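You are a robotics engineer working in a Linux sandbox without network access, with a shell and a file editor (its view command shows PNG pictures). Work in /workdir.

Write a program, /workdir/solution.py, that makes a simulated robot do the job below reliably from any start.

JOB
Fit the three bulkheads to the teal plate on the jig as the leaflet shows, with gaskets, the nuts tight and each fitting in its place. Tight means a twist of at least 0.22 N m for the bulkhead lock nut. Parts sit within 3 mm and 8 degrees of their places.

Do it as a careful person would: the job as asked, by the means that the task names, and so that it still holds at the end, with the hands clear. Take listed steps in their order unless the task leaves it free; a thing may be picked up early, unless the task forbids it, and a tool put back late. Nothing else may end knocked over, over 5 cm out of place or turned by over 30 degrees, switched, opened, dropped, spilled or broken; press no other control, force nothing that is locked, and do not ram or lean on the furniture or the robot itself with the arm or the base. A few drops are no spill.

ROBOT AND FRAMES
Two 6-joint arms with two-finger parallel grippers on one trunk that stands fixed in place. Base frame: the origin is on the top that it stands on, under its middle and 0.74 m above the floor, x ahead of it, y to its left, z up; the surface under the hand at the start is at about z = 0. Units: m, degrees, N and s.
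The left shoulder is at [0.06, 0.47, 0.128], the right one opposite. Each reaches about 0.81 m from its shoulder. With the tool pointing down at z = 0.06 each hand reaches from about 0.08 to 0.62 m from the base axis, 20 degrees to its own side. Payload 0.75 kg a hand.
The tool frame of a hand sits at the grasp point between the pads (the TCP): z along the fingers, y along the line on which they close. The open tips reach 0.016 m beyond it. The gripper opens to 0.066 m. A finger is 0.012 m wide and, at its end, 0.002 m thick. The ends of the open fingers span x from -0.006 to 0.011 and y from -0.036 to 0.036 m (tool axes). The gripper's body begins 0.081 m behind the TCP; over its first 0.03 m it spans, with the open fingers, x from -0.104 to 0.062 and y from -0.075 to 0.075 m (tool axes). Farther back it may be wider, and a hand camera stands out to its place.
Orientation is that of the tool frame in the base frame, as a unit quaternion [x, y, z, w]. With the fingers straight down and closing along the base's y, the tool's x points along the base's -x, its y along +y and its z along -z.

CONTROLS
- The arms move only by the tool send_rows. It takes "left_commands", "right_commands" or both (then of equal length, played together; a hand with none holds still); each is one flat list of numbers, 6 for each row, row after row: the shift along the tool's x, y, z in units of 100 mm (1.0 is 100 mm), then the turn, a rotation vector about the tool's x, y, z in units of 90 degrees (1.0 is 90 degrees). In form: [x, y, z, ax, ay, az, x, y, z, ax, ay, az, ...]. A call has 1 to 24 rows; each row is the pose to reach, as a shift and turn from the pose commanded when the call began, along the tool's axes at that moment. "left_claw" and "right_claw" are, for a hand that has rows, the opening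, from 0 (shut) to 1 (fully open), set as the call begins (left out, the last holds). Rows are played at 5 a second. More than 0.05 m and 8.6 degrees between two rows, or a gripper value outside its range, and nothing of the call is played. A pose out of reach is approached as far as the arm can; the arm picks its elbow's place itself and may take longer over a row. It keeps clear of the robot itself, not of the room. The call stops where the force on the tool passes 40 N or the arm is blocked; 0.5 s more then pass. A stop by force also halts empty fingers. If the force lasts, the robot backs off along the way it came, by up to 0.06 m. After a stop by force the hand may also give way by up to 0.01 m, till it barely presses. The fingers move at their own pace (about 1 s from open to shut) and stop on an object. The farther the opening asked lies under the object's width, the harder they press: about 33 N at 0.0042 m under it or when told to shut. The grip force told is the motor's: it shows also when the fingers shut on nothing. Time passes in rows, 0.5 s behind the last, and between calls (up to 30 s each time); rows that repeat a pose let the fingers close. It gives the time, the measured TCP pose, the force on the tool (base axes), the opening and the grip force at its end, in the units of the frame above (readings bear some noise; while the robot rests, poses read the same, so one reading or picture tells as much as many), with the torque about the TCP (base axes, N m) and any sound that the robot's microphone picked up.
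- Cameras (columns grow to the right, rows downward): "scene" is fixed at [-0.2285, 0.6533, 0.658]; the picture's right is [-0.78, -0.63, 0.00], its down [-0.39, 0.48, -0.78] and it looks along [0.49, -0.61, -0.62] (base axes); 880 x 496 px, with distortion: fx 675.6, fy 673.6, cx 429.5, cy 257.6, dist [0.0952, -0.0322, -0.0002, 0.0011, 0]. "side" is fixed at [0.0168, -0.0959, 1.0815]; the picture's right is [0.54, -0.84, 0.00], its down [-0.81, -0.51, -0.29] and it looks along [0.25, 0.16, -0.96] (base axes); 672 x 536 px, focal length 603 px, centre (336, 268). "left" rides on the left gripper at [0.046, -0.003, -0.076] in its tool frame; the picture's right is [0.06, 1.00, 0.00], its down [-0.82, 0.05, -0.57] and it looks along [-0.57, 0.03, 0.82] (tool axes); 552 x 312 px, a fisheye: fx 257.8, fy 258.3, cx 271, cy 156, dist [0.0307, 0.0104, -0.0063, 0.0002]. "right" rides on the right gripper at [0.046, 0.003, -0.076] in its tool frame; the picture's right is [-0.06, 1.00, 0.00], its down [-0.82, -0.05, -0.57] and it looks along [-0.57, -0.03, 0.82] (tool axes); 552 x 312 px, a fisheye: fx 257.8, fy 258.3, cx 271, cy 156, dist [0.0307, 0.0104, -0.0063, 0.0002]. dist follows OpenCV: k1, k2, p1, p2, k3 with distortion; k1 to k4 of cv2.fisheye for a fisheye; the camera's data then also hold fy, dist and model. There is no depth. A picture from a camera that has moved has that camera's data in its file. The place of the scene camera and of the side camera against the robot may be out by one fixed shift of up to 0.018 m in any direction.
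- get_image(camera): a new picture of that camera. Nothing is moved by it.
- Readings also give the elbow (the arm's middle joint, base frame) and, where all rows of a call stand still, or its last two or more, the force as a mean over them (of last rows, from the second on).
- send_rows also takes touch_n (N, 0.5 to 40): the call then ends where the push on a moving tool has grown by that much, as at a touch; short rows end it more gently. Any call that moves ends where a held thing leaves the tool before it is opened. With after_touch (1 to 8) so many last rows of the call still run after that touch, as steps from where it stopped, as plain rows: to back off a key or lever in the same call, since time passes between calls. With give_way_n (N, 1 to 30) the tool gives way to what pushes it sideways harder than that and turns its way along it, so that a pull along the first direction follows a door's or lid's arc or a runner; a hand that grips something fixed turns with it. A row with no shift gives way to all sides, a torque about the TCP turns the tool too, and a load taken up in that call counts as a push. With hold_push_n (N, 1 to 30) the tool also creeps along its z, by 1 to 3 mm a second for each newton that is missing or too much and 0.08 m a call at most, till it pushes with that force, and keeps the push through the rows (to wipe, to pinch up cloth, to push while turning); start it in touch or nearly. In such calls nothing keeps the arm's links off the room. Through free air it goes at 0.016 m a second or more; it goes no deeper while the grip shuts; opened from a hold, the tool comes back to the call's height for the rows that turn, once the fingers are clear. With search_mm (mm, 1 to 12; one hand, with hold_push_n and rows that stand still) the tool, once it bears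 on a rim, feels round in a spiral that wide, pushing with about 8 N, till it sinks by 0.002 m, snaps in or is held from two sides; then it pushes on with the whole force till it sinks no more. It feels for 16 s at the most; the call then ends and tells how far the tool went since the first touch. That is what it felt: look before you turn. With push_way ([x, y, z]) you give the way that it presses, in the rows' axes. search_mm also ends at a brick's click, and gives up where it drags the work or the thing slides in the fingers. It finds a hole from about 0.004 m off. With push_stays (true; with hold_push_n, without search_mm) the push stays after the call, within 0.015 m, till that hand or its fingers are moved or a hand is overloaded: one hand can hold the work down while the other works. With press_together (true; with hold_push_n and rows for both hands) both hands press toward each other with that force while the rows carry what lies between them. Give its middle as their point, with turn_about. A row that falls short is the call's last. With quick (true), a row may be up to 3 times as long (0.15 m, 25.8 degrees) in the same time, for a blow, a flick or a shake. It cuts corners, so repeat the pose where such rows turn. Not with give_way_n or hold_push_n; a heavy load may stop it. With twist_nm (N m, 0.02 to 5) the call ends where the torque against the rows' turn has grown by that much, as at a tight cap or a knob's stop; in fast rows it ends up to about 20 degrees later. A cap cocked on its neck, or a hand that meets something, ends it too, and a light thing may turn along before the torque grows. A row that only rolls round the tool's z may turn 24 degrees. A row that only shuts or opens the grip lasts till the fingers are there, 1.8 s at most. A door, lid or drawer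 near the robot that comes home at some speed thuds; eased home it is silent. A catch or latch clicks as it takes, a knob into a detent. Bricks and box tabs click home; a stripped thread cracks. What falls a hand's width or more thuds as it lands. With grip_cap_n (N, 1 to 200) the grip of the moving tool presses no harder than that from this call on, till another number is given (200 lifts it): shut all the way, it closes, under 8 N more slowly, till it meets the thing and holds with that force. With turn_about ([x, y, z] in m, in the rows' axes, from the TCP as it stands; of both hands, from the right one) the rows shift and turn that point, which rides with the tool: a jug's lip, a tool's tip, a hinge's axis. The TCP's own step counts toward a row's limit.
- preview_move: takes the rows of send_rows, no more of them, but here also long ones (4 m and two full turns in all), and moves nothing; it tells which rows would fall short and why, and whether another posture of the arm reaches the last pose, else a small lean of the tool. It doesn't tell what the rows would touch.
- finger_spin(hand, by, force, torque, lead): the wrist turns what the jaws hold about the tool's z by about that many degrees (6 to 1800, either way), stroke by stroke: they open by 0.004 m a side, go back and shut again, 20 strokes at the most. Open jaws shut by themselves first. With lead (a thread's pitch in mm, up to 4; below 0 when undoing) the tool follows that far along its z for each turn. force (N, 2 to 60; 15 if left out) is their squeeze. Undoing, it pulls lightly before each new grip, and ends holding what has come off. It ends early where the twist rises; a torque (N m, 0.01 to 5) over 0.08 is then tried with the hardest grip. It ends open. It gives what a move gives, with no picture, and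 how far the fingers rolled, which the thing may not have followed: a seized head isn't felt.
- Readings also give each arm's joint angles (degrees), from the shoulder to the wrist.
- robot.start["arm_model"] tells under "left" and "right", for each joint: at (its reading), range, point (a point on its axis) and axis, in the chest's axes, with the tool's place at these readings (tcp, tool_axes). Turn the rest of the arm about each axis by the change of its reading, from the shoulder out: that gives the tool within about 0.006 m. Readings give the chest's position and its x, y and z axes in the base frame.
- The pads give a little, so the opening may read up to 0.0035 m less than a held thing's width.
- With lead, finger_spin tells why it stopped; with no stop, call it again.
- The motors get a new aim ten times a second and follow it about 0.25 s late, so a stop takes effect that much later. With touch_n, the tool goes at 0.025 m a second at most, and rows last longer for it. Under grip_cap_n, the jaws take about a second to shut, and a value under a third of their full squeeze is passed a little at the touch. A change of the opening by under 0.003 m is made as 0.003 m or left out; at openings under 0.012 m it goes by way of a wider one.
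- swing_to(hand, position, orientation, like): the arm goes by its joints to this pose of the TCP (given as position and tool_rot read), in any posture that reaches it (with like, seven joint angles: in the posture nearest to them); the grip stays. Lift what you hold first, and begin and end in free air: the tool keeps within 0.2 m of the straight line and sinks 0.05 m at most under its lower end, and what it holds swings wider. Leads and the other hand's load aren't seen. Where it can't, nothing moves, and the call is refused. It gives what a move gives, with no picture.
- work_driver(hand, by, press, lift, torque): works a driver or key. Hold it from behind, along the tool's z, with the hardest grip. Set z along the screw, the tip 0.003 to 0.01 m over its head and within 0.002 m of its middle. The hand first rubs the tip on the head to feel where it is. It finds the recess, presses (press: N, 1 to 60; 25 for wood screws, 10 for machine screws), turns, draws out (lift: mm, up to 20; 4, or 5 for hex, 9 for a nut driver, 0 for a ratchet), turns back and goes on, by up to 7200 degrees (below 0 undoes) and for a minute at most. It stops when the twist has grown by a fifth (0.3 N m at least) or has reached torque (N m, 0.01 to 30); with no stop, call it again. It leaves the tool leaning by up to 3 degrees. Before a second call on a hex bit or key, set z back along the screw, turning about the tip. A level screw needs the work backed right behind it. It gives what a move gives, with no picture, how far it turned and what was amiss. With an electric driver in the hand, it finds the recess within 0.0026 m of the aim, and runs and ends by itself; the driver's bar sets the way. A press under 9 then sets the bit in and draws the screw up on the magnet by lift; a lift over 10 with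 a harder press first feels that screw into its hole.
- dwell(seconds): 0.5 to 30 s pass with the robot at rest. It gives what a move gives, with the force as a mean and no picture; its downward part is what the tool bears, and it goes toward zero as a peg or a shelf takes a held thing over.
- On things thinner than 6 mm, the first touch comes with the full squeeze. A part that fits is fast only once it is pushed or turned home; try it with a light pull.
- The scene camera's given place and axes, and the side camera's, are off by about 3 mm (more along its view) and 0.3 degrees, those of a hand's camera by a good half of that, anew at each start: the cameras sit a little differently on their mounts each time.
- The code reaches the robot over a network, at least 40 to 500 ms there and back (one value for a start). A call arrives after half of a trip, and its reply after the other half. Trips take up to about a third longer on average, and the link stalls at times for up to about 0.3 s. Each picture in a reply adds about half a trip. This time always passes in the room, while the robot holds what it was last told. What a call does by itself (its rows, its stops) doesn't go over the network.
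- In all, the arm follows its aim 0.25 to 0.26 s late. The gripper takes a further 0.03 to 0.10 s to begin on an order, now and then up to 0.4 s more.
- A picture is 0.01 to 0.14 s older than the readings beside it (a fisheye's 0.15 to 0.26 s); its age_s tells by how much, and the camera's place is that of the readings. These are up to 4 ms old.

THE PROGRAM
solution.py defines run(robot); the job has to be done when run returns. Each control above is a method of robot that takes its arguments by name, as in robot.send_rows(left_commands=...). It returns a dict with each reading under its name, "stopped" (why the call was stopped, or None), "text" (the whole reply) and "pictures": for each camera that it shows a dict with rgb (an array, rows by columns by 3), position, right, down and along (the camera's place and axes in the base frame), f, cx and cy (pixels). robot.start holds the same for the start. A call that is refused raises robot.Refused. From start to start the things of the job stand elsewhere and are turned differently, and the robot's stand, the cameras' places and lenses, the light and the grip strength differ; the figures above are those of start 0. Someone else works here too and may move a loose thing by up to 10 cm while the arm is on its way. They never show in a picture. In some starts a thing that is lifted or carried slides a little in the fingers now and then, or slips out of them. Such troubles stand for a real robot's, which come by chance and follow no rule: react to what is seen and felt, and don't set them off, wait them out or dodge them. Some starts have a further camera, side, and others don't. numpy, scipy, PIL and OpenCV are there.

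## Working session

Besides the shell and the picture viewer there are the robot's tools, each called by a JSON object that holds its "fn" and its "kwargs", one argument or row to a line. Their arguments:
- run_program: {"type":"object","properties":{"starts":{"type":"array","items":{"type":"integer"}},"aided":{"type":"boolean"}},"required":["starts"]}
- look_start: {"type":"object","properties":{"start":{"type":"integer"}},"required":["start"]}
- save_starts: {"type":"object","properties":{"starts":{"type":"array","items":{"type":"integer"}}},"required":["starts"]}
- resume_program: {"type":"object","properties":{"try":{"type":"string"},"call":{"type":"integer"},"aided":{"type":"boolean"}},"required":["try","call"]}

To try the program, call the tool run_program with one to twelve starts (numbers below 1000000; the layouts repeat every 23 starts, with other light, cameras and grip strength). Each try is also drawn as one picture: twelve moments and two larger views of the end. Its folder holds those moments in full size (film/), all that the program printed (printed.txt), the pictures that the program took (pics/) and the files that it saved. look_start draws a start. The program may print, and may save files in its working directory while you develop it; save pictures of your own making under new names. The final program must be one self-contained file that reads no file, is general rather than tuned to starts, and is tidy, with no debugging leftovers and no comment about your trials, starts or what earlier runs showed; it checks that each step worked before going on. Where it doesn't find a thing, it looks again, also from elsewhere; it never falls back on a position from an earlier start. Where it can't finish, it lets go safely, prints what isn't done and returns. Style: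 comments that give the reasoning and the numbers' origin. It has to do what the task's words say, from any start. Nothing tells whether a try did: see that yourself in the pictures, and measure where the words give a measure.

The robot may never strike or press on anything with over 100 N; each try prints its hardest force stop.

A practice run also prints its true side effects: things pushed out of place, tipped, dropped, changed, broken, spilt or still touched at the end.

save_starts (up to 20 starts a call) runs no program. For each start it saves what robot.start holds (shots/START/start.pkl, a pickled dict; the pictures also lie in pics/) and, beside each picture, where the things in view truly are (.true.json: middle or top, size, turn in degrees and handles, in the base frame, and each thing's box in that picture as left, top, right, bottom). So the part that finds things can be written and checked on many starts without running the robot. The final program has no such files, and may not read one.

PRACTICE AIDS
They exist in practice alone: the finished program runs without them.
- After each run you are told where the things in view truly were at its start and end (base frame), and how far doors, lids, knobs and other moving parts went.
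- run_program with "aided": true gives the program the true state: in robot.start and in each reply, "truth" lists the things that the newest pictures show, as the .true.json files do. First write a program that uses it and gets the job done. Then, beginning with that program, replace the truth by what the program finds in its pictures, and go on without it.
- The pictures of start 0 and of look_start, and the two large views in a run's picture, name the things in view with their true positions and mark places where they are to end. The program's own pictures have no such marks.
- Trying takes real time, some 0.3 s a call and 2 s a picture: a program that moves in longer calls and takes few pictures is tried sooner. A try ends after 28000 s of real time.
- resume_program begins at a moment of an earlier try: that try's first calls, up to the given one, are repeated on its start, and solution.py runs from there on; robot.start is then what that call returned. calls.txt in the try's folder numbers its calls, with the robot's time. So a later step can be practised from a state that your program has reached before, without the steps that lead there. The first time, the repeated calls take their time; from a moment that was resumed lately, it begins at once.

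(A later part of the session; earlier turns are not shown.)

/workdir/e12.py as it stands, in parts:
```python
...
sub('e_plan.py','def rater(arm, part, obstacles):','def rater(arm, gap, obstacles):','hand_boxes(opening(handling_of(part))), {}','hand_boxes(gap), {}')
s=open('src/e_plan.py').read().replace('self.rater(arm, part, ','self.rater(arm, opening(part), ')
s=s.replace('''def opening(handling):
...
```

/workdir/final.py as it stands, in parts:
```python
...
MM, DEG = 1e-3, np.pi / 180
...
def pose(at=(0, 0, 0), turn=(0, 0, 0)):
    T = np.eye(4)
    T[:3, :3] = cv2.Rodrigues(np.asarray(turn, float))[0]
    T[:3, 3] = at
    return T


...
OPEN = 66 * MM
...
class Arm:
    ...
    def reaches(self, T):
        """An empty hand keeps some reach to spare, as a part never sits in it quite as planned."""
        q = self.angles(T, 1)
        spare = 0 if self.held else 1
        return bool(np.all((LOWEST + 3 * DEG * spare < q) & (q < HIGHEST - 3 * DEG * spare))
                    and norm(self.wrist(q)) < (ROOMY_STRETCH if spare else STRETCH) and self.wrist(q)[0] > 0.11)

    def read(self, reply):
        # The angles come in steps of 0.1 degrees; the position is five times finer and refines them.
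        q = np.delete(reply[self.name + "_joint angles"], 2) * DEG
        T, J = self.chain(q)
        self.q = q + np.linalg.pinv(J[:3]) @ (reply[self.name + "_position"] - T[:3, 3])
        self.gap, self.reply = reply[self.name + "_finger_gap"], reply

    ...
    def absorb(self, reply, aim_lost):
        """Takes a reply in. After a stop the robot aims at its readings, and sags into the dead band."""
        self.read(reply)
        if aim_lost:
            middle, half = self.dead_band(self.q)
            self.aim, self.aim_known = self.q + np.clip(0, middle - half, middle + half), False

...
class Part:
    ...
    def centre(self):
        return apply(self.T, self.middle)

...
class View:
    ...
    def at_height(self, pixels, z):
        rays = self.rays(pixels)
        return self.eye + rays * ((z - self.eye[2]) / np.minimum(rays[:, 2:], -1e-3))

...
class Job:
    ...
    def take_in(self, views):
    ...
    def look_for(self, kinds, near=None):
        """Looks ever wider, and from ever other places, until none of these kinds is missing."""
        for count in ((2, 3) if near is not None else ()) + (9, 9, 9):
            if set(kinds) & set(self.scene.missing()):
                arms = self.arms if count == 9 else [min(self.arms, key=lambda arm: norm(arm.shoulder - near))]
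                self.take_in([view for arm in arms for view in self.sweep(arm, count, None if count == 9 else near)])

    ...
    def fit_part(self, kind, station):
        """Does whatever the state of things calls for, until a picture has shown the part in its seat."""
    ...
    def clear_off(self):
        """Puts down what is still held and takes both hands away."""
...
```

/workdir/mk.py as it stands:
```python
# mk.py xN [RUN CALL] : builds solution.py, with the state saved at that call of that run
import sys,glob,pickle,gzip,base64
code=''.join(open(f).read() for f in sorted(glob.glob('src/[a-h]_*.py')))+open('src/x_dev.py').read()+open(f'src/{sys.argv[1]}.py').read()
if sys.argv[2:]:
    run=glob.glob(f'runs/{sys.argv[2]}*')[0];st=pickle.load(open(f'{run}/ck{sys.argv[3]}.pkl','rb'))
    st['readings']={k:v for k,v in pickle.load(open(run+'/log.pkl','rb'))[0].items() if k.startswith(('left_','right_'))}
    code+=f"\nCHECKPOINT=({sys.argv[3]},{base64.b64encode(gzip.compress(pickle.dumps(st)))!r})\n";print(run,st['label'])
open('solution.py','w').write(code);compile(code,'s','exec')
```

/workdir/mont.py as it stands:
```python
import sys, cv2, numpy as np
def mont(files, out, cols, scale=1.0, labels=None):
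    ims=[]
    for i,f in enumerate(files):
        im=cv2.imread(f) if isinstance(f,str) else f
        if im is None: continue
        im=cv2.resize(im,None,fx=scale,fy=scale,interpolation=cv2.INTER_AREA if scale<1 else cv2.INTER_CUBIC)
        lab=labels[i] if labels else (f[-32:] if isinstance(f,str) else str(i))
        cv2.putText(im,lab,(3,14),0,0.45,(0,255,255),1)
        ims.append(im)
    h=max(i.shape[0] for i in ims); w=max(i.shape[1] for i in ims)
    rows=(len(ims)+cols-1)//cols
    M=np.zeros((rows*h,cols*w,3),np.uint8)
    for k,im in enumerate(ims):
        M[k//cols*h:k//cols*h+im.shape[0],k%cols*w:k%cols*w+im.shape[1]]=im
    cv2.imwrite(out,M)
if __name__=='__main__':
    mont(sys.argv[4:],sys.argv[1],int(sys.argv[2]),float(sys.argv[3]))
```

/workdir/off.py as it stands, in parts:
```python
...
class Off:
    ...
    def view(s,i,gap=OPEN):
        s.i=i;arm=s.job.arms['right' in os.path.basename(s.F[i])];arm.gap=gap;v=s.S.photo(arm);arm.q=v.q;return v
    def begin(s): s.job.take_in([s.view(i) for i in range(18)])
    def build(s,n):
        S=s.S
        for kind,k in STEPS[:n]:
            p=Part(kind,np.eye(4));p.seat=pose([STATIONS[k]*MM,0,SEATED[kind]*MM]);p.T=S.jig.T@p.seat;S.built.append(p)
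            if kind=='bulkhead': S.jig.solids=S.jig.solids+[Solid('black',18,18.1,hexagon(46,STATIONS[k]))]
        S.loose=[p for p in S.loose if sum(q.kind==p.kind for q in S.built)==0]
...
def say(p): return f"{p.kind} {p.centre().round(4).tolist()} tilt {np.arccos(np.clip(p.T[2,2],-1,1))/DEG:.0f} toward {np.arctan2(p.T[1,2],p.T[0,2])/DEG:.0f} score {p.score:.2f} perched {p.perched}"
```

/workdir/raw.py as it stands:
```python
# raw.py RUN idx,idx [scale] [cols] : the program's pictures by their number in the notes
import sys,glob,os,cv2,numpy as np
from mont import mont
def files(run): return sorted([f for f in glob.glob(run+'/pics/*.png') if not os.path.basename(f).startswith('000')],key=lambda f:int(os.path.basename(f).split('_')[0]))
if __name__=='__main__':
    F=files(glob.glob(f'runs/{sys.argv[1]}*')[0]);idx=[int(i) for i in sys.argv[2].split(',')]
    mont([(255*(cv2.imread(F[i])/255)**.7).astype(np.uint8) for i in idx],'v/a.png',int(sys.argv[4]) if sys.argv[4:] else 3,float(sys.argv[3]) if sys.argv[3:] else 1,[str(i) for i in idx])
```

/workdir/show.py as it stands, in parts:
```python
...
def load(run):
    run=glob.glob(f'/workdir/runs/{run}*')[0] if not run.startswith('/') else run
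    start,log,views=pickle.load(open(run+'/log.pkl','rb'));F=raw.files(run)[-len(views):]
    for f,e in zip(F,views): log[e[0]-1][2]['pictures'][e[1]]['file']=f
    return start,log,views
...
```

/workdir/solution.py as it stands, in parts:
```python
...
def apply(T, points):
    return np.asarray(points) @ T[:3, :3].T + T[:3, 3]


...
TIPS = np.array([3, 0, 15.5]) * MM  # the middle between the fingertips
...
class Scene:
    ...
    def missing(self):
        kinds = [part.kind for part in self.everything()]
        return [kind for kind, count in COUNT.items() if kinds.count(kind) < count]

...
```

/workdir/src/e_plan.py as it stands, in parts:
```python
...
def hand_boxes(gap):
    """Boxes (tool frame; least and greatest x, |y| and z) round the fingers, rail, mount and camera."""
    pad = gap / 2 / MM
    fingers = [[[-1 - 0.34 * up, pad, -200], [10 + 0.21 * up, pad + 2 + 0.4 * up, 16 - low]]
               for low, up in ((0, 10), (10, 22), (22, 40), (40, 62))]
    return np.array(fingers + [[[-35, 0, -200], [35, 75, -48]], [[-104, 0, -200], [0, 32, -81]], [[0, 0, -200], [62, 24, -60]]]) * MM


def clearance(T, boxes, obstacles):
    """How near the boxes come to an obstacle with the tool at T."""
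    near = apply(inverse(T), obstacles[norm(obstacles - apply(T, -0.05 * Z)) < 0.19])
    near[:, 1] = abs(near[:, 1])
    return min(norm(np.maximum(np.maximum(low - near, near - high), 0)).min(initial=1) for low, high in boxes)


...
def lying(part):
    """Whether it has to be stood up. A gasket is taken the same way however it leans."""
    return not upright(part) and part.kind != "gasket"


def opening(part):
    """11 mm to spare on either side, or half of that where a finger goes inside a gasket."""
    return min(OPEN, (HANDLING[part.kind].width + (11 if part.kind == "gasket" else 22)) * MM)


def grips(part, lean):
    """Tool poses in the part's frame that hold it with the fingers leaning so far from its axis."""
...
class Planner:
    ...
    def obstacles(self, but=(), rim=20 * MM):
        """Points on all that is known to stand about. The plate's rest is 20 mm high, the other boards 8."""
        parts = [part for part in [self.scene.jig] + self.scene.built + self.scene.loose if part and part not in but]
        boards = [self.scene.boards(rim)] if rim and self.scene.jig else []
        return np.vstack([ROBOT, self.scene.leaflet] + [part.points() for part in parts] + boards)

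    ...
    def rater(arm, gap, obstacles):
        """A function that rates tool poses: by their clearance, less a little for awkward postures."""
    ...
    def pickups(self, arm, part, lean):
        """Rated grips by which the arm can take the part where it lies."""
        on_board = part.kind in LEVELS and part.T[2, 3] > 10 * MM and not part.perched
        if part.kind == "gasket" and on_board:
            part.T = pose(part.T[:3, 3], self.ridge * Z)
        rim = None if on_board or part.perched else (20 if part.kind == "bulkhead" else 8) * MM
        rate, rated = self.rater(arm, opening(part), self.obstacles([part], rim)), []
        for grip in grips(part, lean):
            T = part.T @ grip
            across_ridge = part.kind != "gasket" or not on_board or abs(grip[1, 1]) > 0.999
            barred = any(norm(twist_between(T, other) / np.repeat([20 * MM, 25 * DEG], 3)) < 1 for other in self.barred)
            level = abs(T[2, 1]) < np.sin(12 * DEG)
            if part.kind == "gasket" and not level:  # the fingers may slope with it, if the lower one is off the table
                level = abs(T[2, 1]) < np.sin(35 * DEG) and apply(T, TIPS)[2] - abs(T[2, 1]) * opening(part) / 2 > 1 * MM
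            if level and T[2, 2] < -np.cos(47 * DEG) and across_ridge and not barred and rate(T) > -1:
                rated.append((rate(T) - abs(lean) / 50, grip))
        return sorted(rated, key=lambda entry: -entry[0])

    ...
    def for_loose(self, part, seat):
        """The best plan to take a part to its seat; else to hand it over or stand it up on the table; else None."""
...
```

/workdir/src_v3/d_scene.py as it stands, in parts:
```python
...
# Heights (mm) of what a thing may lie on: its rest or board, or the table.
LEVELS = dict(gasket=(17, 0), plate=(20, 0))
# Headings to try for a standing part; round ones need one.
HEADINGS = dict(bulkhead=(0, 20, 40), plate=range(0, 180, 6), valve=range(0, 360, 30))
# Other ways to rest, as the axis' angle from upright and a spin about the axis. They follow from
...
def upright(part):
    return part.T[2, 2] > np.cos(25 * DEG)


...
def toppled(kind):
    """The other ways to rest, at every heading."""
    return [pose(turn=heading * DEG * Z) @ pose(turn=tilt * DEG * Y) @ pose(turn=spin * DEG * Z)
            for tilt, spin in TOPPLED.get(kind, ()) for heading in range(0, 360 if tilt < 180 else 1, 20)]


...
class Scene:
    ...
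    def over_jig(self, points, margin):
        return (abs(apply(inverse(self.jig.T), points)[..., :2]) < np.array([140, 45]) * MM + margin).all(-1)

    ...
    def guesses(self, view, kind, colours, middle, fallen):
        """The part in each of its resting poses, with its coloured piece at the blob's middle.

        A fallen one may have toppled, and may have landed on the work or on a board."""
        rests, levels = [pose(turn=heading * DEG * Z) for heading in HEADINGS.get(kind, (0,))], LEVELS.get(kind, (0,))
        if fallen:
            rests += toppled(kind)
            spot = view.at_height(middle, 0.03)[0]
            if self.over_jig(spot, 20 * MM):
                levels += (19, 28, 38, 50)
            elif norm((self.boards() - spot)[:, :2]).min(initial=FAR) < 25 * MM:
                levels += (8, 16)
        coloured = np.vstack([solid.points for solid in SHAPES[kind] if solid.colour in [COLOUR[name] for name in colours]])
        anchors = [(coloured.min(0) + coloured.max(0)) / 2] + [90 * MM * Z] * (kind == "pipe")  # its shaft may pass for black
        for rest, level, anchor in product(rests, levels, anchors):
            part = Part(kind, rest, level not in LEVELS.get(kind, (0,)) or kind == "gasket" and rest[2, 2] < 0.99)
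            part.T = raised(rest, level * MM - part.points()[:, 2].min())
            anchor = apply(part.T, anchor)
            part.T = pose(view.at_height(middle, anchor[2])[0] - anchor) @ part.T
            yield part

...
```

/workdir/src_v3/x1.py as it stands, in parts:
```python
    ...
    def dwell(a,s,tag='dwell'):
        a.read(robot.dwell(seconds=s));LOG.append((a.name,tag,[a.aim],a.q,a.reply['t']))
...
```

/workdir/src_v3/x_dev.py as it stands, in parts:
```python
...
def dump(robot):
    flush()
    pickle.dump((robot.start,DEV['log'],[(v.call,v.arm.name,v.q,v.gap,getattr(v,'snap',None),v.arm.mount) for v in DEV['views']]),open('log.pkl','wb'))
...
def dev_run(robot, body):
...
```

```bash
cd /workdir && cat off.py; cat runs/058_start2050/pics/516_right.json; sed -n 110,135p src/a_arm.py; grep -n "Lost\|class Stopped" -B2 -A6 src/a_arm.py | sed -n 1,70p; grep -n "def worth" -A8 src/b_shapes.py
```

```text
# offline scene from the pictures of a run without a log
from dev import *
import raw,json
exec(source())
VERB=[False]
def note(*a):
    if VERB[0]: print(*a)
class Off:
    def __init__(s,run):
        s.run=glob.glob(f'/workdir/runs/{run}*')[0];n=int(s.run.split('start')[-1])
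        s.start=pickle.load(open(f'/workdir/shots/{n}/start.pkl','rb'))
        s.calls=[int(l.split()[0]) for l in open(s.run+'/calls.txt') if 'get_image' in l];s.F=raw.files(s.run)[-len(s.calls):]
        s.job=Job(s);s.S=s.job.scene;s.P=s.job.planner
    def get_image(s,camera):
        f=s.F[s.i];d=json.load(open(f[:-3]+'json'));d={k:np.array(v) if isinstance(v,list) else v for k,v in d.items()};d['rgb']=cv2.imread(f)[...,::-1].copy();return dict(pictures={camera:d})
    def view(s,i,gap=OPEN):
        s.i=i;arm=s.job.arms['right' in os.path.basename(s.F[i])];arm.gap=gap;v=s.S.photo(arm);arm.q=v.q;return v
    def begin(s): s.job.take_in([s.view(i) for i in range(18)])
    def build(s,n):
        S=s.S
        for kind,k in STEPS[:n]:
            p=Part(kind,np.eye(4));p.seat=pose([STATIONS[k]*MM,0,SEATED[kind]*MM]);p.T=S.jig.T@p.seat;S.built.append(p)
            if kind=='bulkhead': S.jig.solids=S.jig.solids+[Solid('black',18,18.1,hexagon(46,STATIONS[k]))]
        S.loose=[p for p in S.loose if sum(q.kind==p.kind for q in S.built)==0]
import os
def say(p): return f"{p.kind} {p.centre().round(4).tolist()} tilt {np.arccos(np.clip(p.T[2,2],-1,1))/DEG:.0f} toward {np.arctan2(p.T[1,2],p.T[0,2])/DEG:.0f} score {p.score:.2f} perched {p.perched}"
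{"position": [0.278, -0.2078, 0.3369], "right": [-0.8938, -0.4474, 0.0289], "down": [-0.3508, 0.7382, 0.5762], "along": [-0.2792, 0.5048, -0.8168], "f": 257.8, "cx": 271.0, "cy": 156.0, "fy": 258.3, "dist": [0.0307, 0.0104, -0.0063, 0.0002], "model": "fisheye", "age_s": 0.208}
class Arm:
    """Kinematics of one arm with their calibration, and moves that allow for joint friction."""

    def __init__(self, robot, name):
        self.robot, self.name = robot, name
        self.side = 1 if name == "left" else -1
        self.shoulder = np.array([0.06, 0.47 * self.side, 0.128])
        self.errors = np.zeros(len(ARM_DOUBT))
        self.extra_lag = np.zeros((2, 6))  # learnt on the spot, for falling and rising angles
        self.held, self.hold, self.grip_gap = None, None, 0  # the part in the fingers, its pose in the tool frame, the gap
        self.read(robot.start)
        self.aim, self.aim_known = self.q.copy(), False

    def chain(self, q):
        """Pose of the TCP as the robot reckons it at the joint angles q, and its Jacobian."""
        s = self.side
        links = ((-s * Z, q[0], 0 * X), (Y, q[1], UPPER), (Y, q[2] - 90 * DEG, FOREARM * X),
                 (-s * X, q[3], 0 * X), (Y, q[4], HAND * X), (-s * X, q[5], 0 * X))
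        T, axes, pivots = pose(self.shoulder), [], []
        for axis, angle, link in links:
            axes.append(T[:3, :3] @ axis)
            pivots.append(T[:3, 3])
            T = T @ pose(turn=axis * angle)
            T[:3, 3] += T[:3, :3] @ link
        return T @ FLANGE, np.c_[np.cross(axes, T[:3, 3] - pivots), axes].T
27-
28-
29:class Stopped(Trouble):
30-    """The robot ended a move early."""
31-
32-
33:class Lost(Trouble):
34-    """A part is no longer where it was, on the table or in the fingers."""
35-
36-    def __init__(self, part):
37-        super().__init__(f"lost sight or hold of a {part.kind}")
38-        self.part = part
39-
--
228-                part, self.held = self.held, None
229-                part.T = self.tool() @ self.hold
230:                raise Lost(part)
231-            if stopped:
232-                raise Stopped(f"the {self.name} arm was stopped")
233-
234-    def absorb(self, reply, aim_lost):
235-        """Takes a reply in. After a stop the robot aims at its readings, and sags into the dead band."""
236-        self.read(reply)
149:    def worth(self):
150-        """A near picture tells more than a far one."""
151-        return self.score - self.fair - self.distance
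152-
153-    def centre(self):
154-        return apply(self.T, self.middle)
155-
156-    def points(self):
157-        return apply(self.T, self.cloud)
```

```bash
cd /workdir && cp -r src src_v4 && python - <<'E'
import re
def sub(f,a,b):
    s=open(f).read(); assert s.count(a)==1,(f,a); open(f,'w').write(s.replace(a,b))
sub('src/d_scene.py','''                levels += (19, 28, 38, 50)
''','''                levels += (19, 28, 38, 50)
                if kind == "plate":  # it may hang on the stubs by one side of its holes, with its far edge down
                    rests += [pose(-self.jig.T[:3, 3]) @ self.jig.T @ pose(turn=heading * DEG * Z) @ pose(turn=roll * DEG * X)
                              for heading in (-6, 0, 6) for roll in (-40, -28, -15, 15, 28, 40)]
''')
sub('src/e_plan.py','''A gasket is taken the same way however it leans."""
    return not upright(part) and part.kind != "gasket"''','''A gasket or the plate is taken the same way however it leans."""
    return not upright(part) and part.kind not in ("gasket", "plate")''')
sub('src/e_plan.py','''            if part.kind == "gasket" and not level:  # the fingers may slope with it, if the lower one is off the table
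                level = abs(T[2, 1]) < np.sin(35 * DEG) and''','''            if part.kind in LEVELS and not level:  # the fingers may slope with a flat thing, if the lower one is off the table
                level = abs(T[2, 1]) < np.sin((35 if part.kind == "gasket" else 45) * DEG) and''')
E
cat > t64.py <<'E'
from off import *
import time
t=time.time()
o=Off('058_start2050');o.begin();S=o.S;o.build(6)
S.loose=[p for p in S.loose if p.kind!='plate']
print('begun',time.time()-t,S.jig.T[:3,3],flush=True)
pickle.dump(dict(arms=[{k:getattr(a,k) for k in('errors','extra_lag','mount','given_mount')} for a in o.job.arms],jig=S.jig.T,doubt=S.doubt,votes=S.votes,leaflet=S.leaflet,loose=[(p.kind,p.T,p.score,p.distance) for p in S.loose]),open('s2050.pkl','wb'))
for idx in ((83,84),(85,86,87)):
    S.loose=[p for p in S.loose if p.kind!='plate']
    o.job.take_in([o.view(i) for i in idx])
    print(idx,time.time()-t,[say(p) for p in S.loose if p.kind=='plate' or S.over_jig(p.centre(),0)],flush=True)
    for p in S.loose:
        if p.kind=='plate':
            plan=o.P.for_loose(p,S.jig.T@pose([0,0,.03]))
            print(plan and (plan.arm.name,plan.rating,plan.seats,(p.T@plan.grip).round(3)))
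            for a in o.job.arms:
                r=o.P.rater(a,OPEN,o.P.obstacles([p],None))
                print(a.name,[(round(clearance(p.T@g,hand_boxes(OPEN),o.P.obstacles([p],None))*1e3,1),a.reaches(p.T@g),round(r(p.T@g),2)) for l in(0,15,30) for g in grips(p,l)])
E
timeout 200 python t64.py
```

```text
begun 11.48357629776001 [ 0.21 -0.   -0.  ]
(83, 84) 12.746844291687012 ['plate [0.2169, 0.0099, 0.024] tilt 0 toward 71 score 0.70 perched False']
None
left [(np.float64(0.0), True, -1), (np.float64(0.0), True, -1), (np.float64(0.0), True, -1), (np.float64(0.4), True, -1), (np.float64(0.0), True, -1), (np.float64(0.3), True, -1)]
right [(np.float64(0.0), True, -1), (np.float64(0.0), True, -1), (np.float64(0.0), True, -1), (np.float64(0.4), True, -1), (np.float64(0.0), True, -1), (np.float64(0.3), False, -1)]
(85, 86, 87) 14.122841596603394 ['plate [0.215, -0.0107, 0.024] tilt 0 toward 64 score 0.82 perched False']
None
left [(np.float64(0.0), True, -1), (np.float64(0.0), True, -1), (np.float64(0.0), True, -1), (np.float64(0.0), True, -1), (np.float64(0.3), False, -1), (np.float64(0.0), True, -1)]
right [(np.float64(0.0), True, -1), (np.float64(0.0), True, -1), (np.float64(0.0), True, -1), (np.float64(0.0), True, -1), (np.float64(0.3), True, -1), (np.float64(0.0), True, -1)]
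```

```bash
cd /workdir && cp src_v4/d_scene.py src/d_scene.py && python - <<'E'
def sub(f,a,b):
    s=open(f).read(); assert s.count(a)==1,(f,a); open(f,'w').write(s.replace(a,b))
sub('src/d_scene.py','''        if fallen:
            rests += toppled(kind)
            spot = view.at_height(middle, 0.03)[0]
            if self.over_jig(spot, 20 * MM):
                levels += (19, 28, 38, 50)
''','''        spot = view.at_height(middle, 0.03)[0]
        if kind == "plate" and self.over_jig(spot, 0):  # it fell there, and may hang on the stubs by one side of its holes
            along = pose(-self.jig.T[:3, 3]) @ self.jig.T
            rests += [along @ pose(turn=heading * DEG * Z) @ pose(turn=roll * DEG * X)
                      for heading in (-6, 0, 6) for roll in (-40, -28, -15, 15, 28, 40)]
            levels = ON_JIG
        elif fallen:
            rests += toppled(kind)
            if self.over_jig(spot, 20 * MM):
                levels += ON_JIG
''')
sub('src/d_scene.py','''LEVELS = dict(gasket=(17, 0), plate=(20, 0))
''','''LEVELS = dict(gasket=(17, 0), plate=(20, 0))
ON_JIG = (19, 28, 38, 50)  # or the jig's board, a pocket with its flange, the plate, a stub
''')
E
sed -i 's/for idx in ((83,84),(85,86,87)):/for idx in ((83,84),(85,86,87),(94,95,96,97,98,99,100),(104,105,106,107,108,109,110,111)):/' t64.py
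timeout 200 python t64.py | sed 's/np.float64//g'
```

```text
begun 10.977235317230225 [ 0.21 -0.   -0.  ]
(83, 84) 12.607875108718872 ['plate [0.2216, 0.0042, 0.0406] tilt 35 toward 1 score 0.88 perched True']
('left', (0.9767425242912644), True, array([[-0.02,  0.82, -0.57,  0.23],
       [ 1.  ,  0.02, -0.01,  0.  ],
       [ 0.  , -0.57, -0.82,  0.05],
       [ 0.  ,  0.  ,  0.  ,  1.  ]]))
left [((2.1), True, (0.01)), ((2.1), True, (-0.06)), ((1.8), True, -1), ((1.2), True, -1), ((0.0), True, -1), ((0.0), False, -1)]
right [((2.1), True, (-0.11)), ((2.1), True, (-0.05)), ((1.8), False, -1), ((1.2), True, -1), ((0.0), False, -1), ((0.0), True, -1)]
(85, 86, 87) 14.043816804885864 ['plate [0.2213, -0.0028, 0.0455] tilt 36 toward 3 score 0.86 perched True']
('left', (1.1237757644989383), True, array([[-0.02,  0.81, -0.58,  0.23],
       [ 1.  ,  0.01, -0.03, -0.01],
       [-0.02, -0.58, -0.81,  0.06],
       [ 0.  ,  0.  ,  0.  ,  1.  ]]))
left [((4.1), True, (0.16)), ((4.1), True, (0.09)), ((4.0), True, (0.26)), ((4.1), False, -1), ((1.7), True, -1), ((2.5), False, -1)]
right [((4.1), True, (0.07)), ((4.1), True, (0.12)), ((4.0), False, -1), ((4.1), True, (0.26)), ((1.7), False, -1), ((2.5), True, (0.12))]
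(94, 95, 96, 97, 98, 99, 100) 17.80153250694275 ['plate [0.2203, -0.0015, 0.0442] tilt 36 toward 2 score 0.88 perched True']
('left', (1.1244399866908028), True, array([[-0.02,  0.81, -0.59,  0.23],
       [ 1.  ,  0.01, -0.02, -0.  ],
       [-0.01, -0.59, -0.81,  0.05],
       [ 0.  ,  0.  ,  0.  ,  1.  ]]))
left [((4.2), True, (0.16)), ((4.2), True, (0.09)), ((2.9), True, (0.17)), ((2.8), False, -1), ((0.6), True, -1), ((0.2), False, -1)]
right [((4.2), True, (0.07)), ((4.2), True, (0.13)), ((2.9), False, -1), ((2.8), True, (0.15)), ((0.6), False, -1), ((0.2), True, -1)]
(104, 105, 106, 107, 108, 109, 110, 111) 20.47330141067505 ['plate [0.2188, -0.0071, 0.034] tilt 8 toward 17 score 0.65 perched True']
('right', (1.3849697225513222), True, array([[ 0.03, -0.99, -0.13,  0.22],
       [-1.  , -0.02, -0.04, -0.  ],
       [ 0.04,  0.14, -0.99,  0.04],
       [ 0.  ,  0.  ,  0.  ,  1.  ]]))
left [((5.5), True, (0.32)), ((5.5), True, (0.42)), ((4.5), True, (0.05)), ((3.9), True, (0.31)), ((2.2), False, -1), ((3.0), True, (0.2))]
right [((5.5), True, (0.41)), ((5.5), True, (0.32)), ((4.5), True, (0.36)), ((3.9), True, (-0.0)), ((2.2), True, (0.14)), ((3.0), False, -1)]
```

```bash
cd /workdir && cat > t65.py <<'E'
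from off import *
o=Off('058_start2050');o.begin();S=o.S;o.build(6)
S.loose=[p for p in S.loose if p.kind!='plate']
P=lambda p:p and {k:v for k,v in vars(p).items() if k in('kind','T','score','distance','seat','perched','tight')}
ARM_STATE=('errors','extra_lag','q','gap','aim','aim_known','mount','given_mount','hold','grip_gap')
st=dict(arms=[{**{k:getattr(a,k) for k in ARM_STATE},'held':None,'parked':False} for a in o.job.arms],jig=P(S.jig),loose=[P(p) for p in S.loose],built=[P(p) for p in S.built],
  leaflet=S.leaflet,votes=S.votes.astype(np.uint8),doubt=S.doubt,ridge=0.0,label=None,pictures={h:p for h,p in o.start['pictures'].items() if h in('left','right')})
pickle.dump(st,open('runs/058_start2050/ck464.pkl','wb'))
pickle.dump((o.start,[],[]),open('runs/058_start2050/log.pkl','wb'))
E
python t65.py && cat > src/x24.py <<'E'
def body(job):
    r=job.robot.dwell(seconds=0.5)
    for a in job.arms: a.absorb(r,True)
    job.look_for(['plate'],np.array([0.24,0.0,0.07]))
    job.fit_part('plate',1)
    print('plate fitted')
    job.clear_off()
def run(robot): dev_run(robot,body)
E
python mk.py x24 058_start2050 464
```

```text
runs/058_start2050 None
```

{"fn": "resume_program", "kwargs": {
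  "try": "058_start2050",
  "call": 464,
  "aided": false
}}

```text
start 2050: the program ran to its end; ended at 984 s after 43 calls; force stops 0; side effects: none; picture: runs/060_start2050/film.png
truly, at the start (base frame, m): bulkhead plate middle [0.282, 0.247, 0.024], turned -61.0 degrees; small bulkhead middle [0.15, 0.357, 0.016], turned 1.0 degrees; bulkhead gasket middle [0.315, 0.07, 0.019], turned -90.0 degrees; small bulkhead middle [0.08, 0.087, 0.016], turned 40.0 degrees; bulkhead gasket middle [0.315, 0.0, 0.019], turned -90.0 degrees; small bulkhead middle [-0.012, 0.245, 0.016], turned -103.0 degrees; bulkhead gasket middle [0.315, -0.07, 0.019], turned -90.0 degrees; drain valve middle [0.071, -0.336, 0.044], turned 8.0 degrees; overflow pipe middle [0.111, -0.174, 0.048], turned -176.0 degrees; return barb middle [0.295, -0.235, 0.045], turned 101.0 degrees; bulkhead lock nut middle [0.194, -0.318, 0.008], turned 34.0 degrees; bulkhead lock nut middle [0.39, -0.066, 0.008], turned 172.0 degrees; bulkhead lock nut middle [0.45, -0.25, 0.008], turned 95.0 degrees; gasket board middle [0.315, 0.0, 0.009], turned -90.0 degrees; bulkhead leaflet middle [0.537, 0.094, 0.133], turned -91.0 degrees; plate rest middle [0.282, 0.247, 0.01], turned -61.0 degrees
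truly, at the end (base frame, m): bulkhead plate middle [0.208, -0.001, 0.034], turned -90.0 degrees; small bulkhead middle [0.208, -0.086, 0.034], turned 30.0 degrees; bulkhead gasket middle [0.208, 0.085, 0.028], turned -71.0 degrees; small bulkhead middle [0.208, -0.001, 0.034], turned 90.0 degrees; bulkhead gasket middle [0.208, 0.0, 0.028], turned -79.0 degrees; small bulkhead middle [0.208, 0.084, 0.034], turned -90.0 degrees; bulkhead gasket middle [0.208, -0.086, 0.028], turned -108.0 degrees; drain valve middle [0.071, -0.336, 0.044], turned 8.0 degrees; overflow pipe middle [0.111, -0.174, 0.048], turned -176.0 degrees; return barb middle [0.295, -0.235, 0.045], turned 101.0 degrees; bulkhead lock nut middle [0.194, -0.318, 0.008], turned 34.0 degrees; bulkhead lock nut middle [0.39, -0.066, 0.008], turned 172.0 degrees; bulkhead lock nut middle [0.45, -0.25, 0.008], turned 95.0 degrees; fitting board middle [0.276, -0.293, 0.014], turned -92.0 degrees; plate rest middle [0.282, 0.247, 0.01], turned -61.0 degrees
plate fitted
```

```bash
cd /workdir && python fin.py && cp solution.py final_v5.py && diff final_v4.py final_v5.py; cut -c1-170 runs/060_start2050/notes.txt; ls -ld --time-style=full-iso runs/05[89]* runs/06* | awk '{print $7,$9}' | sort; for d in runs/058*; do echo $d $(stat -c %y $d/film.png | cut -c12-19); done; nproc; uptime
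```

```text
unused arg uprights eye
undefined set() lines 1985 longest 156
812a813
> ON_JIG = (19, 28, 38, 50)  # or the jig's board, a pocket with its flange, the plate, a stub
1099c1100,1106
<         if fallen:
---
>         spot = view.at_height(middle, 0.03)[0]
>         if kind == "plate" and self.over_jig(spot, 0):  # it fell there, and may hang on the stubs by one side of its holes
>             along = pose(-self.jig.T[:3, 3]) @ self.jig.T
>             rests += [along @ pose(turn=heading * DEG * Z) @ pose(turn=roll * DEG * X)
>                       for heading in (-6, 0, 6) for roll in (-40, -28, -15, 15, 28, 40)]
>             levels = ON_JIG
>         elif fallen:
1101d1107
<             spot = view.at_height(middle, 0.03)[0]
1103c1109
<                 levels += (19, 28, 38, 50)
---
>                 levels += ON_JIG
1277,1278c1283,1284
<     """Whether it has to be stood up. A gasket is taken the same way however it leans."""
<     return not upright(part) and part.kind != "gasket"
---
>     """Whether it has to be stood up. A gasket or the plate is taken the same way however it leans."""
>     return not upright(part) and part.kind not in ("gasket", "plate")
1352,1353c1358,1359
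<             if part.kind == "gasket" and not level:  # the fingers may slope with it, if the lower one is off the table
<                 level = abs(T[2, 1]) < np.sin(35 * DEG) and apply(T, TIPS)[2] - abs(T[2, 1]) * opening(part) / 2 > 1 * MM
---
>             if part.kind in LEVELS and not level:  # the fingers may slope with a flat thing, if the lower one is off the table
>                 level = abs(T[2, 1]) < np.sin((35 if part.kind == "gasket" else 45) * DEG) and apply(T, TIPS)[2] - abs(T[2, 1]) * opening(part) / 2 > 1 * MM
#474 p1 jig score 0.27 [1.6 -0.2 -0.7]
#474 p1 jig score 0.37 [1.1 -1.1 -1.6]
#474 p1 seen [] 7
#474 p1 == plate 1
#474 p1 take plate left True 1.31 [0.220 -0.000 0.046] h-89/l34 [0.212 -0.002 0.030] h-90/l0
#476 p2 closely ('plate', np.float64(0.87)) [0.8 -1.3 1.8]
#478 p3 closely ('plate', np.float64(0.85)) [0.4 -0.3 -0.3]
#483 p3 gripped plate 57.40 22.00 [-0.1 0.6 -0.6]
#485 p4 hold 0.51 1.18 [0.3 -0.1 -0.6 -0.0 -0.3 -0.4]
#488 p5 jig score 0.55 [-0.2 -0.8 -5.2]
#490 p6 jig score 0.53 [-1.4 -0.1 -0.5]
#490 p6 hold 0.84 1.09 [0.0 0.0 0.0 0.0 0.0 0.0]
#490 p6 line up [1.8 -0.0 -18.6 -0.2 -0.3 0.1]
#494 p7 jig score 0.60 [-0.4 -0.0 -0.6]
#494 p7 line up [-0.1 -0.1 0.1 0.1 0.1 0.1]
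#495 p7 press 0 [0.8 0.6 20.6 0.2 -0.0 0.2] [0.5 -2.8 -1.9]
#496 p7 press 0 [-0.9 0.7 13.6 0.4 0.1 0.0] [-1.6 3.3 -3.5]
#497 p7 press 0 [0.1 0.5 8.1 0.3 0.0 0.1] [-0.2 6.1 -2.1]
#498 p7 press 0 [0.5 0.4 4.6 0.2 -0.1 0.0] [-3.9 13.3 -3.6]
#499 p7 press 0 [-0.2 -1.3 3.8 -0.3 -0.1 -0.1] [-2.4 5.9 0.6]
#500 p7 inserted 0.79
#505 p8 jig score 0.78 [-0.3 0.2 -1.3]
#505 p8 at seat [9.5 9.4 9.4 6.1 2.7 0.0]
#505 p8 placed plate 0.95 [0.2 -0.2 0.7 -0.2 -0.1 -0.2]
20:09:44.657596851 runs/058_start2054
20:11:00.281600040 runs/058_start2051
20:12:59.389605064 runs/058_start2055
20:13:40.869606814 runs/058_start2052
20:14:09.733608031 runs/058_start2047
20:15:24.293611176 runs/058_start2072
20:15:49.277612230 runs/058_start2056
20:15:52.801612378 runs/058_start2066
20:16:36.645614228 runs/058_start2053
20:22:17.125628588 runs/058_start2046
20:22:49.469629953 runs/058_start2048
20:27:33.864656442 runs/058_start2050
20:44:58.841686023 runs/060_start2050
runs/058_start2046 00:00:00
runs/058_start2047 00:00:00
runs/058_start2048 00:00:00
runs/058_start2050 00:00:00
runs/058_start2051 00:00:00
runs/058_start2052 00:00:00
runs/058_start2053 00:00:00
runs/058_start2054 00:00:00
runs/058_start2055 00:00:00
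runs/058_start2056 00:00:00
runs/058_start2066 00:00:00
runs/058_start2072 00:00:00
2
 20:55:21 up 1 day, 20:50,  0 users,  load average: 0.14, 0.07, 0.06
```

{"fn": "save_starts", "kwargs": {
  "starts": [2072,2066,2046,2047,2048,2051,2052,2053,2054,2055,2056]
}}

```text
shots/2072: start.pkl, pics/000_scene.true.json, pics/000_right.true.json, pics/000_left.true.json, pics/000_side.true.json
shots/2066: start.pkl, pics/000_scene.true.json, pics/000_right.true.json, pics/000_left.true.json, pics/000_side.true.json
shots/2046: start.pkl, pics/000_scene.true.json, pics/000_right.true.json, pics/000_left.true.json, pics/000_side.true.json
shots/2047: start.pkl, pics/000_scene.true.json, pics/000_right.true.json, pics/000_left.true.json, pics/000_side.true.json
shots/2048: start.pkl, pics/000_scene.true.json, pics/000_right.true.json, pics/000_left.true.json, pics/000_side.true.json
shots/2051: start.pkl, pics/000_scene.true.json, pics/000_right.true.json, pics/000_left.true.json, pics/000_side.true.json
shots/2052: start.pkl, pics/000_scene.true.json, pics/000_right.true.json, pics/000_left.true.json, pics/000_side.true.json
shots/2053: start.pkl, pics/000_scene.true.json, pics/000_right.true.json, pics/000_left.true.json, pics/000_side.true.json
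shots/2054: start.pkl, pics/000_scene.true.json, pics/000_right.true.json, pics/000_left.true.json, pics/000_side.true.json
shots/2055: start.pkl, pics/000_scene.true.json, pics/000_right.true.json, pics/000_left.true.json, pics/000_side.true.json
shots/2056: start.pkl, pics/000_scene.true.json, pics/000_right.true.json, pics/000_left.true.json, pics/000_side.true.json
```

```bash
cd /workdir && python - <<'E'
f='src/e_plan.py';s=open(f).read()
a='''                level = abs(T[2, 1]) < np.sin((35 if part.kind == "gasket" else 45) * DEG) and apply(T, TIPS)[2] - abs(T[2, 1]) * opening(part) / 2 > 1 * MM
'''
b='''                steepest = (35 if part.kind == "gasket" else 45) * DEG
                level = abs(T[2, 1]) < np.sin(steepest) and apply(T, TIPS)[2] - abs(T[2, 1]) * opening(part) / 2 > 1 * MM
'''
assert s.count(a)==1;open(f,'w').write(s.replace(a,b))
E
python fin.py && cp solution.py final_v5.py
cat > t66.py <<'E'
import sys,glob,os,pickle,json,cv2,numpy as np,raw
ns={};exec(compile(open(sys.argv[1]).read(),sys.argv[1],'exec'),ns);globals().update({k:v for k,v in ns.items() if not k.startswith('__')})
src=open('off.py').read();exec(src[src.index('class Off'):])
for n in (2072,2066,2046,2047,2048,2050,2051,2052,2053,2054,2055,2056):
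    o=Off(f'058_start{n}');o.begin();S=o.S
    print(n,S.missing(),[(p.kind,p.T.round(4).tolist()) for p in S.loose]);o.build(6)
    for p in [p for p in S.loose if p.kind=='plate']:
        plan=o.P.for_loose(p,S.jig.T@pose([0,0,.03]));print(n,'plan',plan and (plan.arm.name,plan.seats,plan.grip.round(4).tolist()),flush=True)
    if n==2050:
        S.loose=[p for p in S.loose if p.kind!='plate'];o.job.take_in([o.view(i) for i in (83,84)])
        for p in [p for p in S.loose if p.kind=='plate']: print(n,'HUNG',say(p),bool(o.P.for_loose(p,S.jig.T@pose([0,0,.03]))),flush=True)
E
export OMP_NUM_THREADS=1 OPENBLAS_NUM_THREADS=1
timeout 220 python t66.py final_v4.py > o1.txt 2>&1 &
timeout 220 python t66.py solution.py > o2.txt 2>&1; wait
wc -l o1.txt o2.txt; diff o1.txt o2.txt | cut -c1-200; cut -c1-32 o2.txt | tr '\n' '|'; echo
python - <<'E'
import glob,json,os,raw
for run in sorted(glob.glob('runs/058_start*')):
    calls=[int(l.split()[0]) for l in open(run+'/calls.txt') if 'get_image' in l];F=raw.files(run)[-len(calls):]
    hi=[i for i,f in enumerate(F) if i>=18 and json.load(open(f[:-3]+'json'))['position'][2]>0.3]
    print(run[-4:],len(F),hi[:24])
E
```

```text
unused arg uprights eye
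undefined set() lines 1986 longest 141
   24 o1.txt
   24 o2.txt
   48 total
12c12
< 2050 HUNG plate [0.2169, 0.0099, 0.024] tilt 0 toward 71 score 0.70 perched False False
---
> 2050 HUNG plate [0.2216, 0.0042, 0.0406] tilt 35 toward 1 score 0.88 perched True True
2072 [] [('plate', [[0.0152, -0.|2072 plan ('left', True, [[1.0, |2066 [] [('plate', [[-0.1865, -0|2066 plan ('left', True, [[1.0, |2046 [] [('plate', [[0.0154, -0.|2046 plan ('left', True, [[1.0, |2047 [] [('plate', [[-0.4527, -0|2047 plan ('left', True, [[1.0, |2048 ['plate'] [('bulkhead', [[0|2050 [] [('plate', [[-0.4923, -0|2050 plan ('left', True, [[1.0, |2050 HUNG plate [0.2216, 0.0042,|2051 [] [('plate', [[-0.0442, -0|2051 plan ('left', True, [[0.965|2052 [] [('gasket', [[1.0, 0.0, |2052 plan ('left', True, [[1.0, |2053 [] [('bulkhead', [[0.796, -|2053 plan ('left', True, [[0.965|2054 [] [('plate', [[-0.1763, -0|2054 plan ('right', True, [[-0.8|2055 ['pipe'] [('plate', [[-0.01|2055 plan ('left', True, [[1.0, |2056 ['valve'] [('bulkhead', [[0|2056 plan ('left', True, [[1.0, |
2046 142 [26, 27]
2047 122 [103, 104]
2048 161 [18, 19, 20, 21, 22, 23, 24, 25, 26, 27, 28, 29, 30, 31, 32, 33, 34, 35]
2050 229 [77, 78, 83, 84, 85, 86, 87, 88, 89, 90, 91, 92, 93, 94, 95, 96, 97, 98, 99, 100, 101, 102, 103, 104]
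2051 116 []
2052 130 []
2053 129 []
2054 111 []
2055 146 [18, 19, 20, 21, 22, 23, 24, 25, 26, 27, 28, 29, 30, 31, 32, 33, 34, 35]
2056 164 [18, 19, 20, 21, 22, 23, 24, 25, 26, 27, 28, 29, 30, 31, 32, 33, 34, 35, 36, 37, 38, 39, 40, 41]
2066 133 [32, 33]
2072 151 [121, 122]
```

```bash
cd /workdir && python - <<'E'
import glob,cv2,raw
from mont import mont
ims=[];lab=[]
for n,idx in ((2046,(24,25,26,28)),(2047,(101,102,103,105)),(2066,(30,31,32,34)),(2072,(119,120,121,123))):
    run=f'runs/058_start{n}';calls=[l for l in open(run+'/calls.txt') if 'get_image' in l];F=raw.files(run)[-len(calls):]
    for i in idx: ims.append(cv2.resize(cv2.imread(F[i]),None,fx=.7,fy=.7,interpolation=cv2.INTER_AREA));lab.append(f'{n} {i}')
mont(ims,'v/a.png',4,1,lab)
E
cmp solution.py final_v5.py && grep -cE "note\(|pickle|open\(|truth" solution.py; python -c "import ast;ast.parse(open('solution.py').read());print('ok')"
```

```text
0
ok
```

View /workdir/v/a.png

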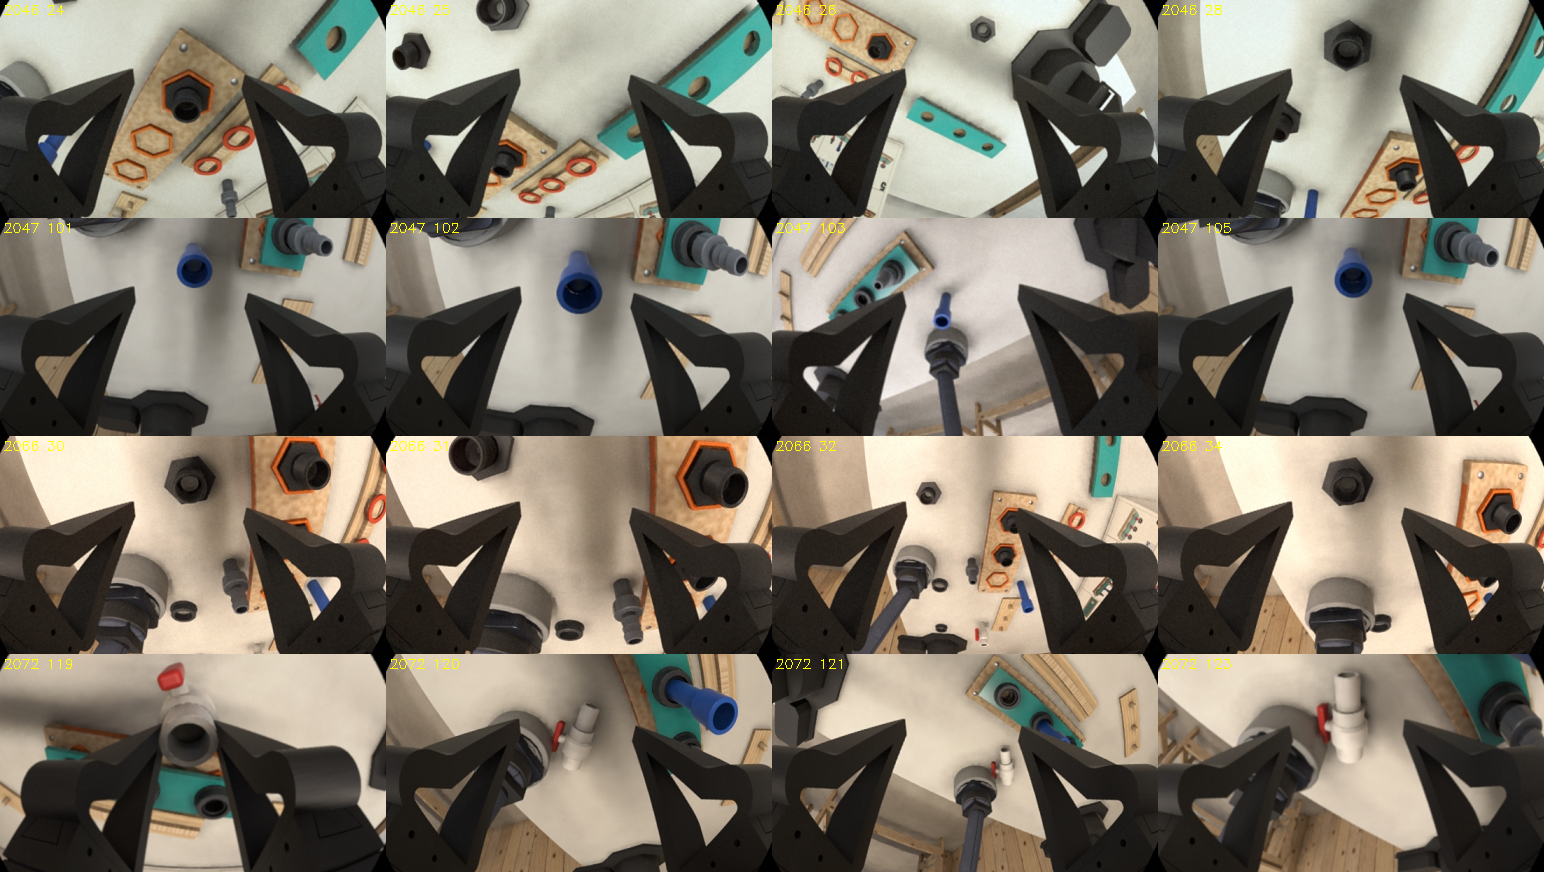

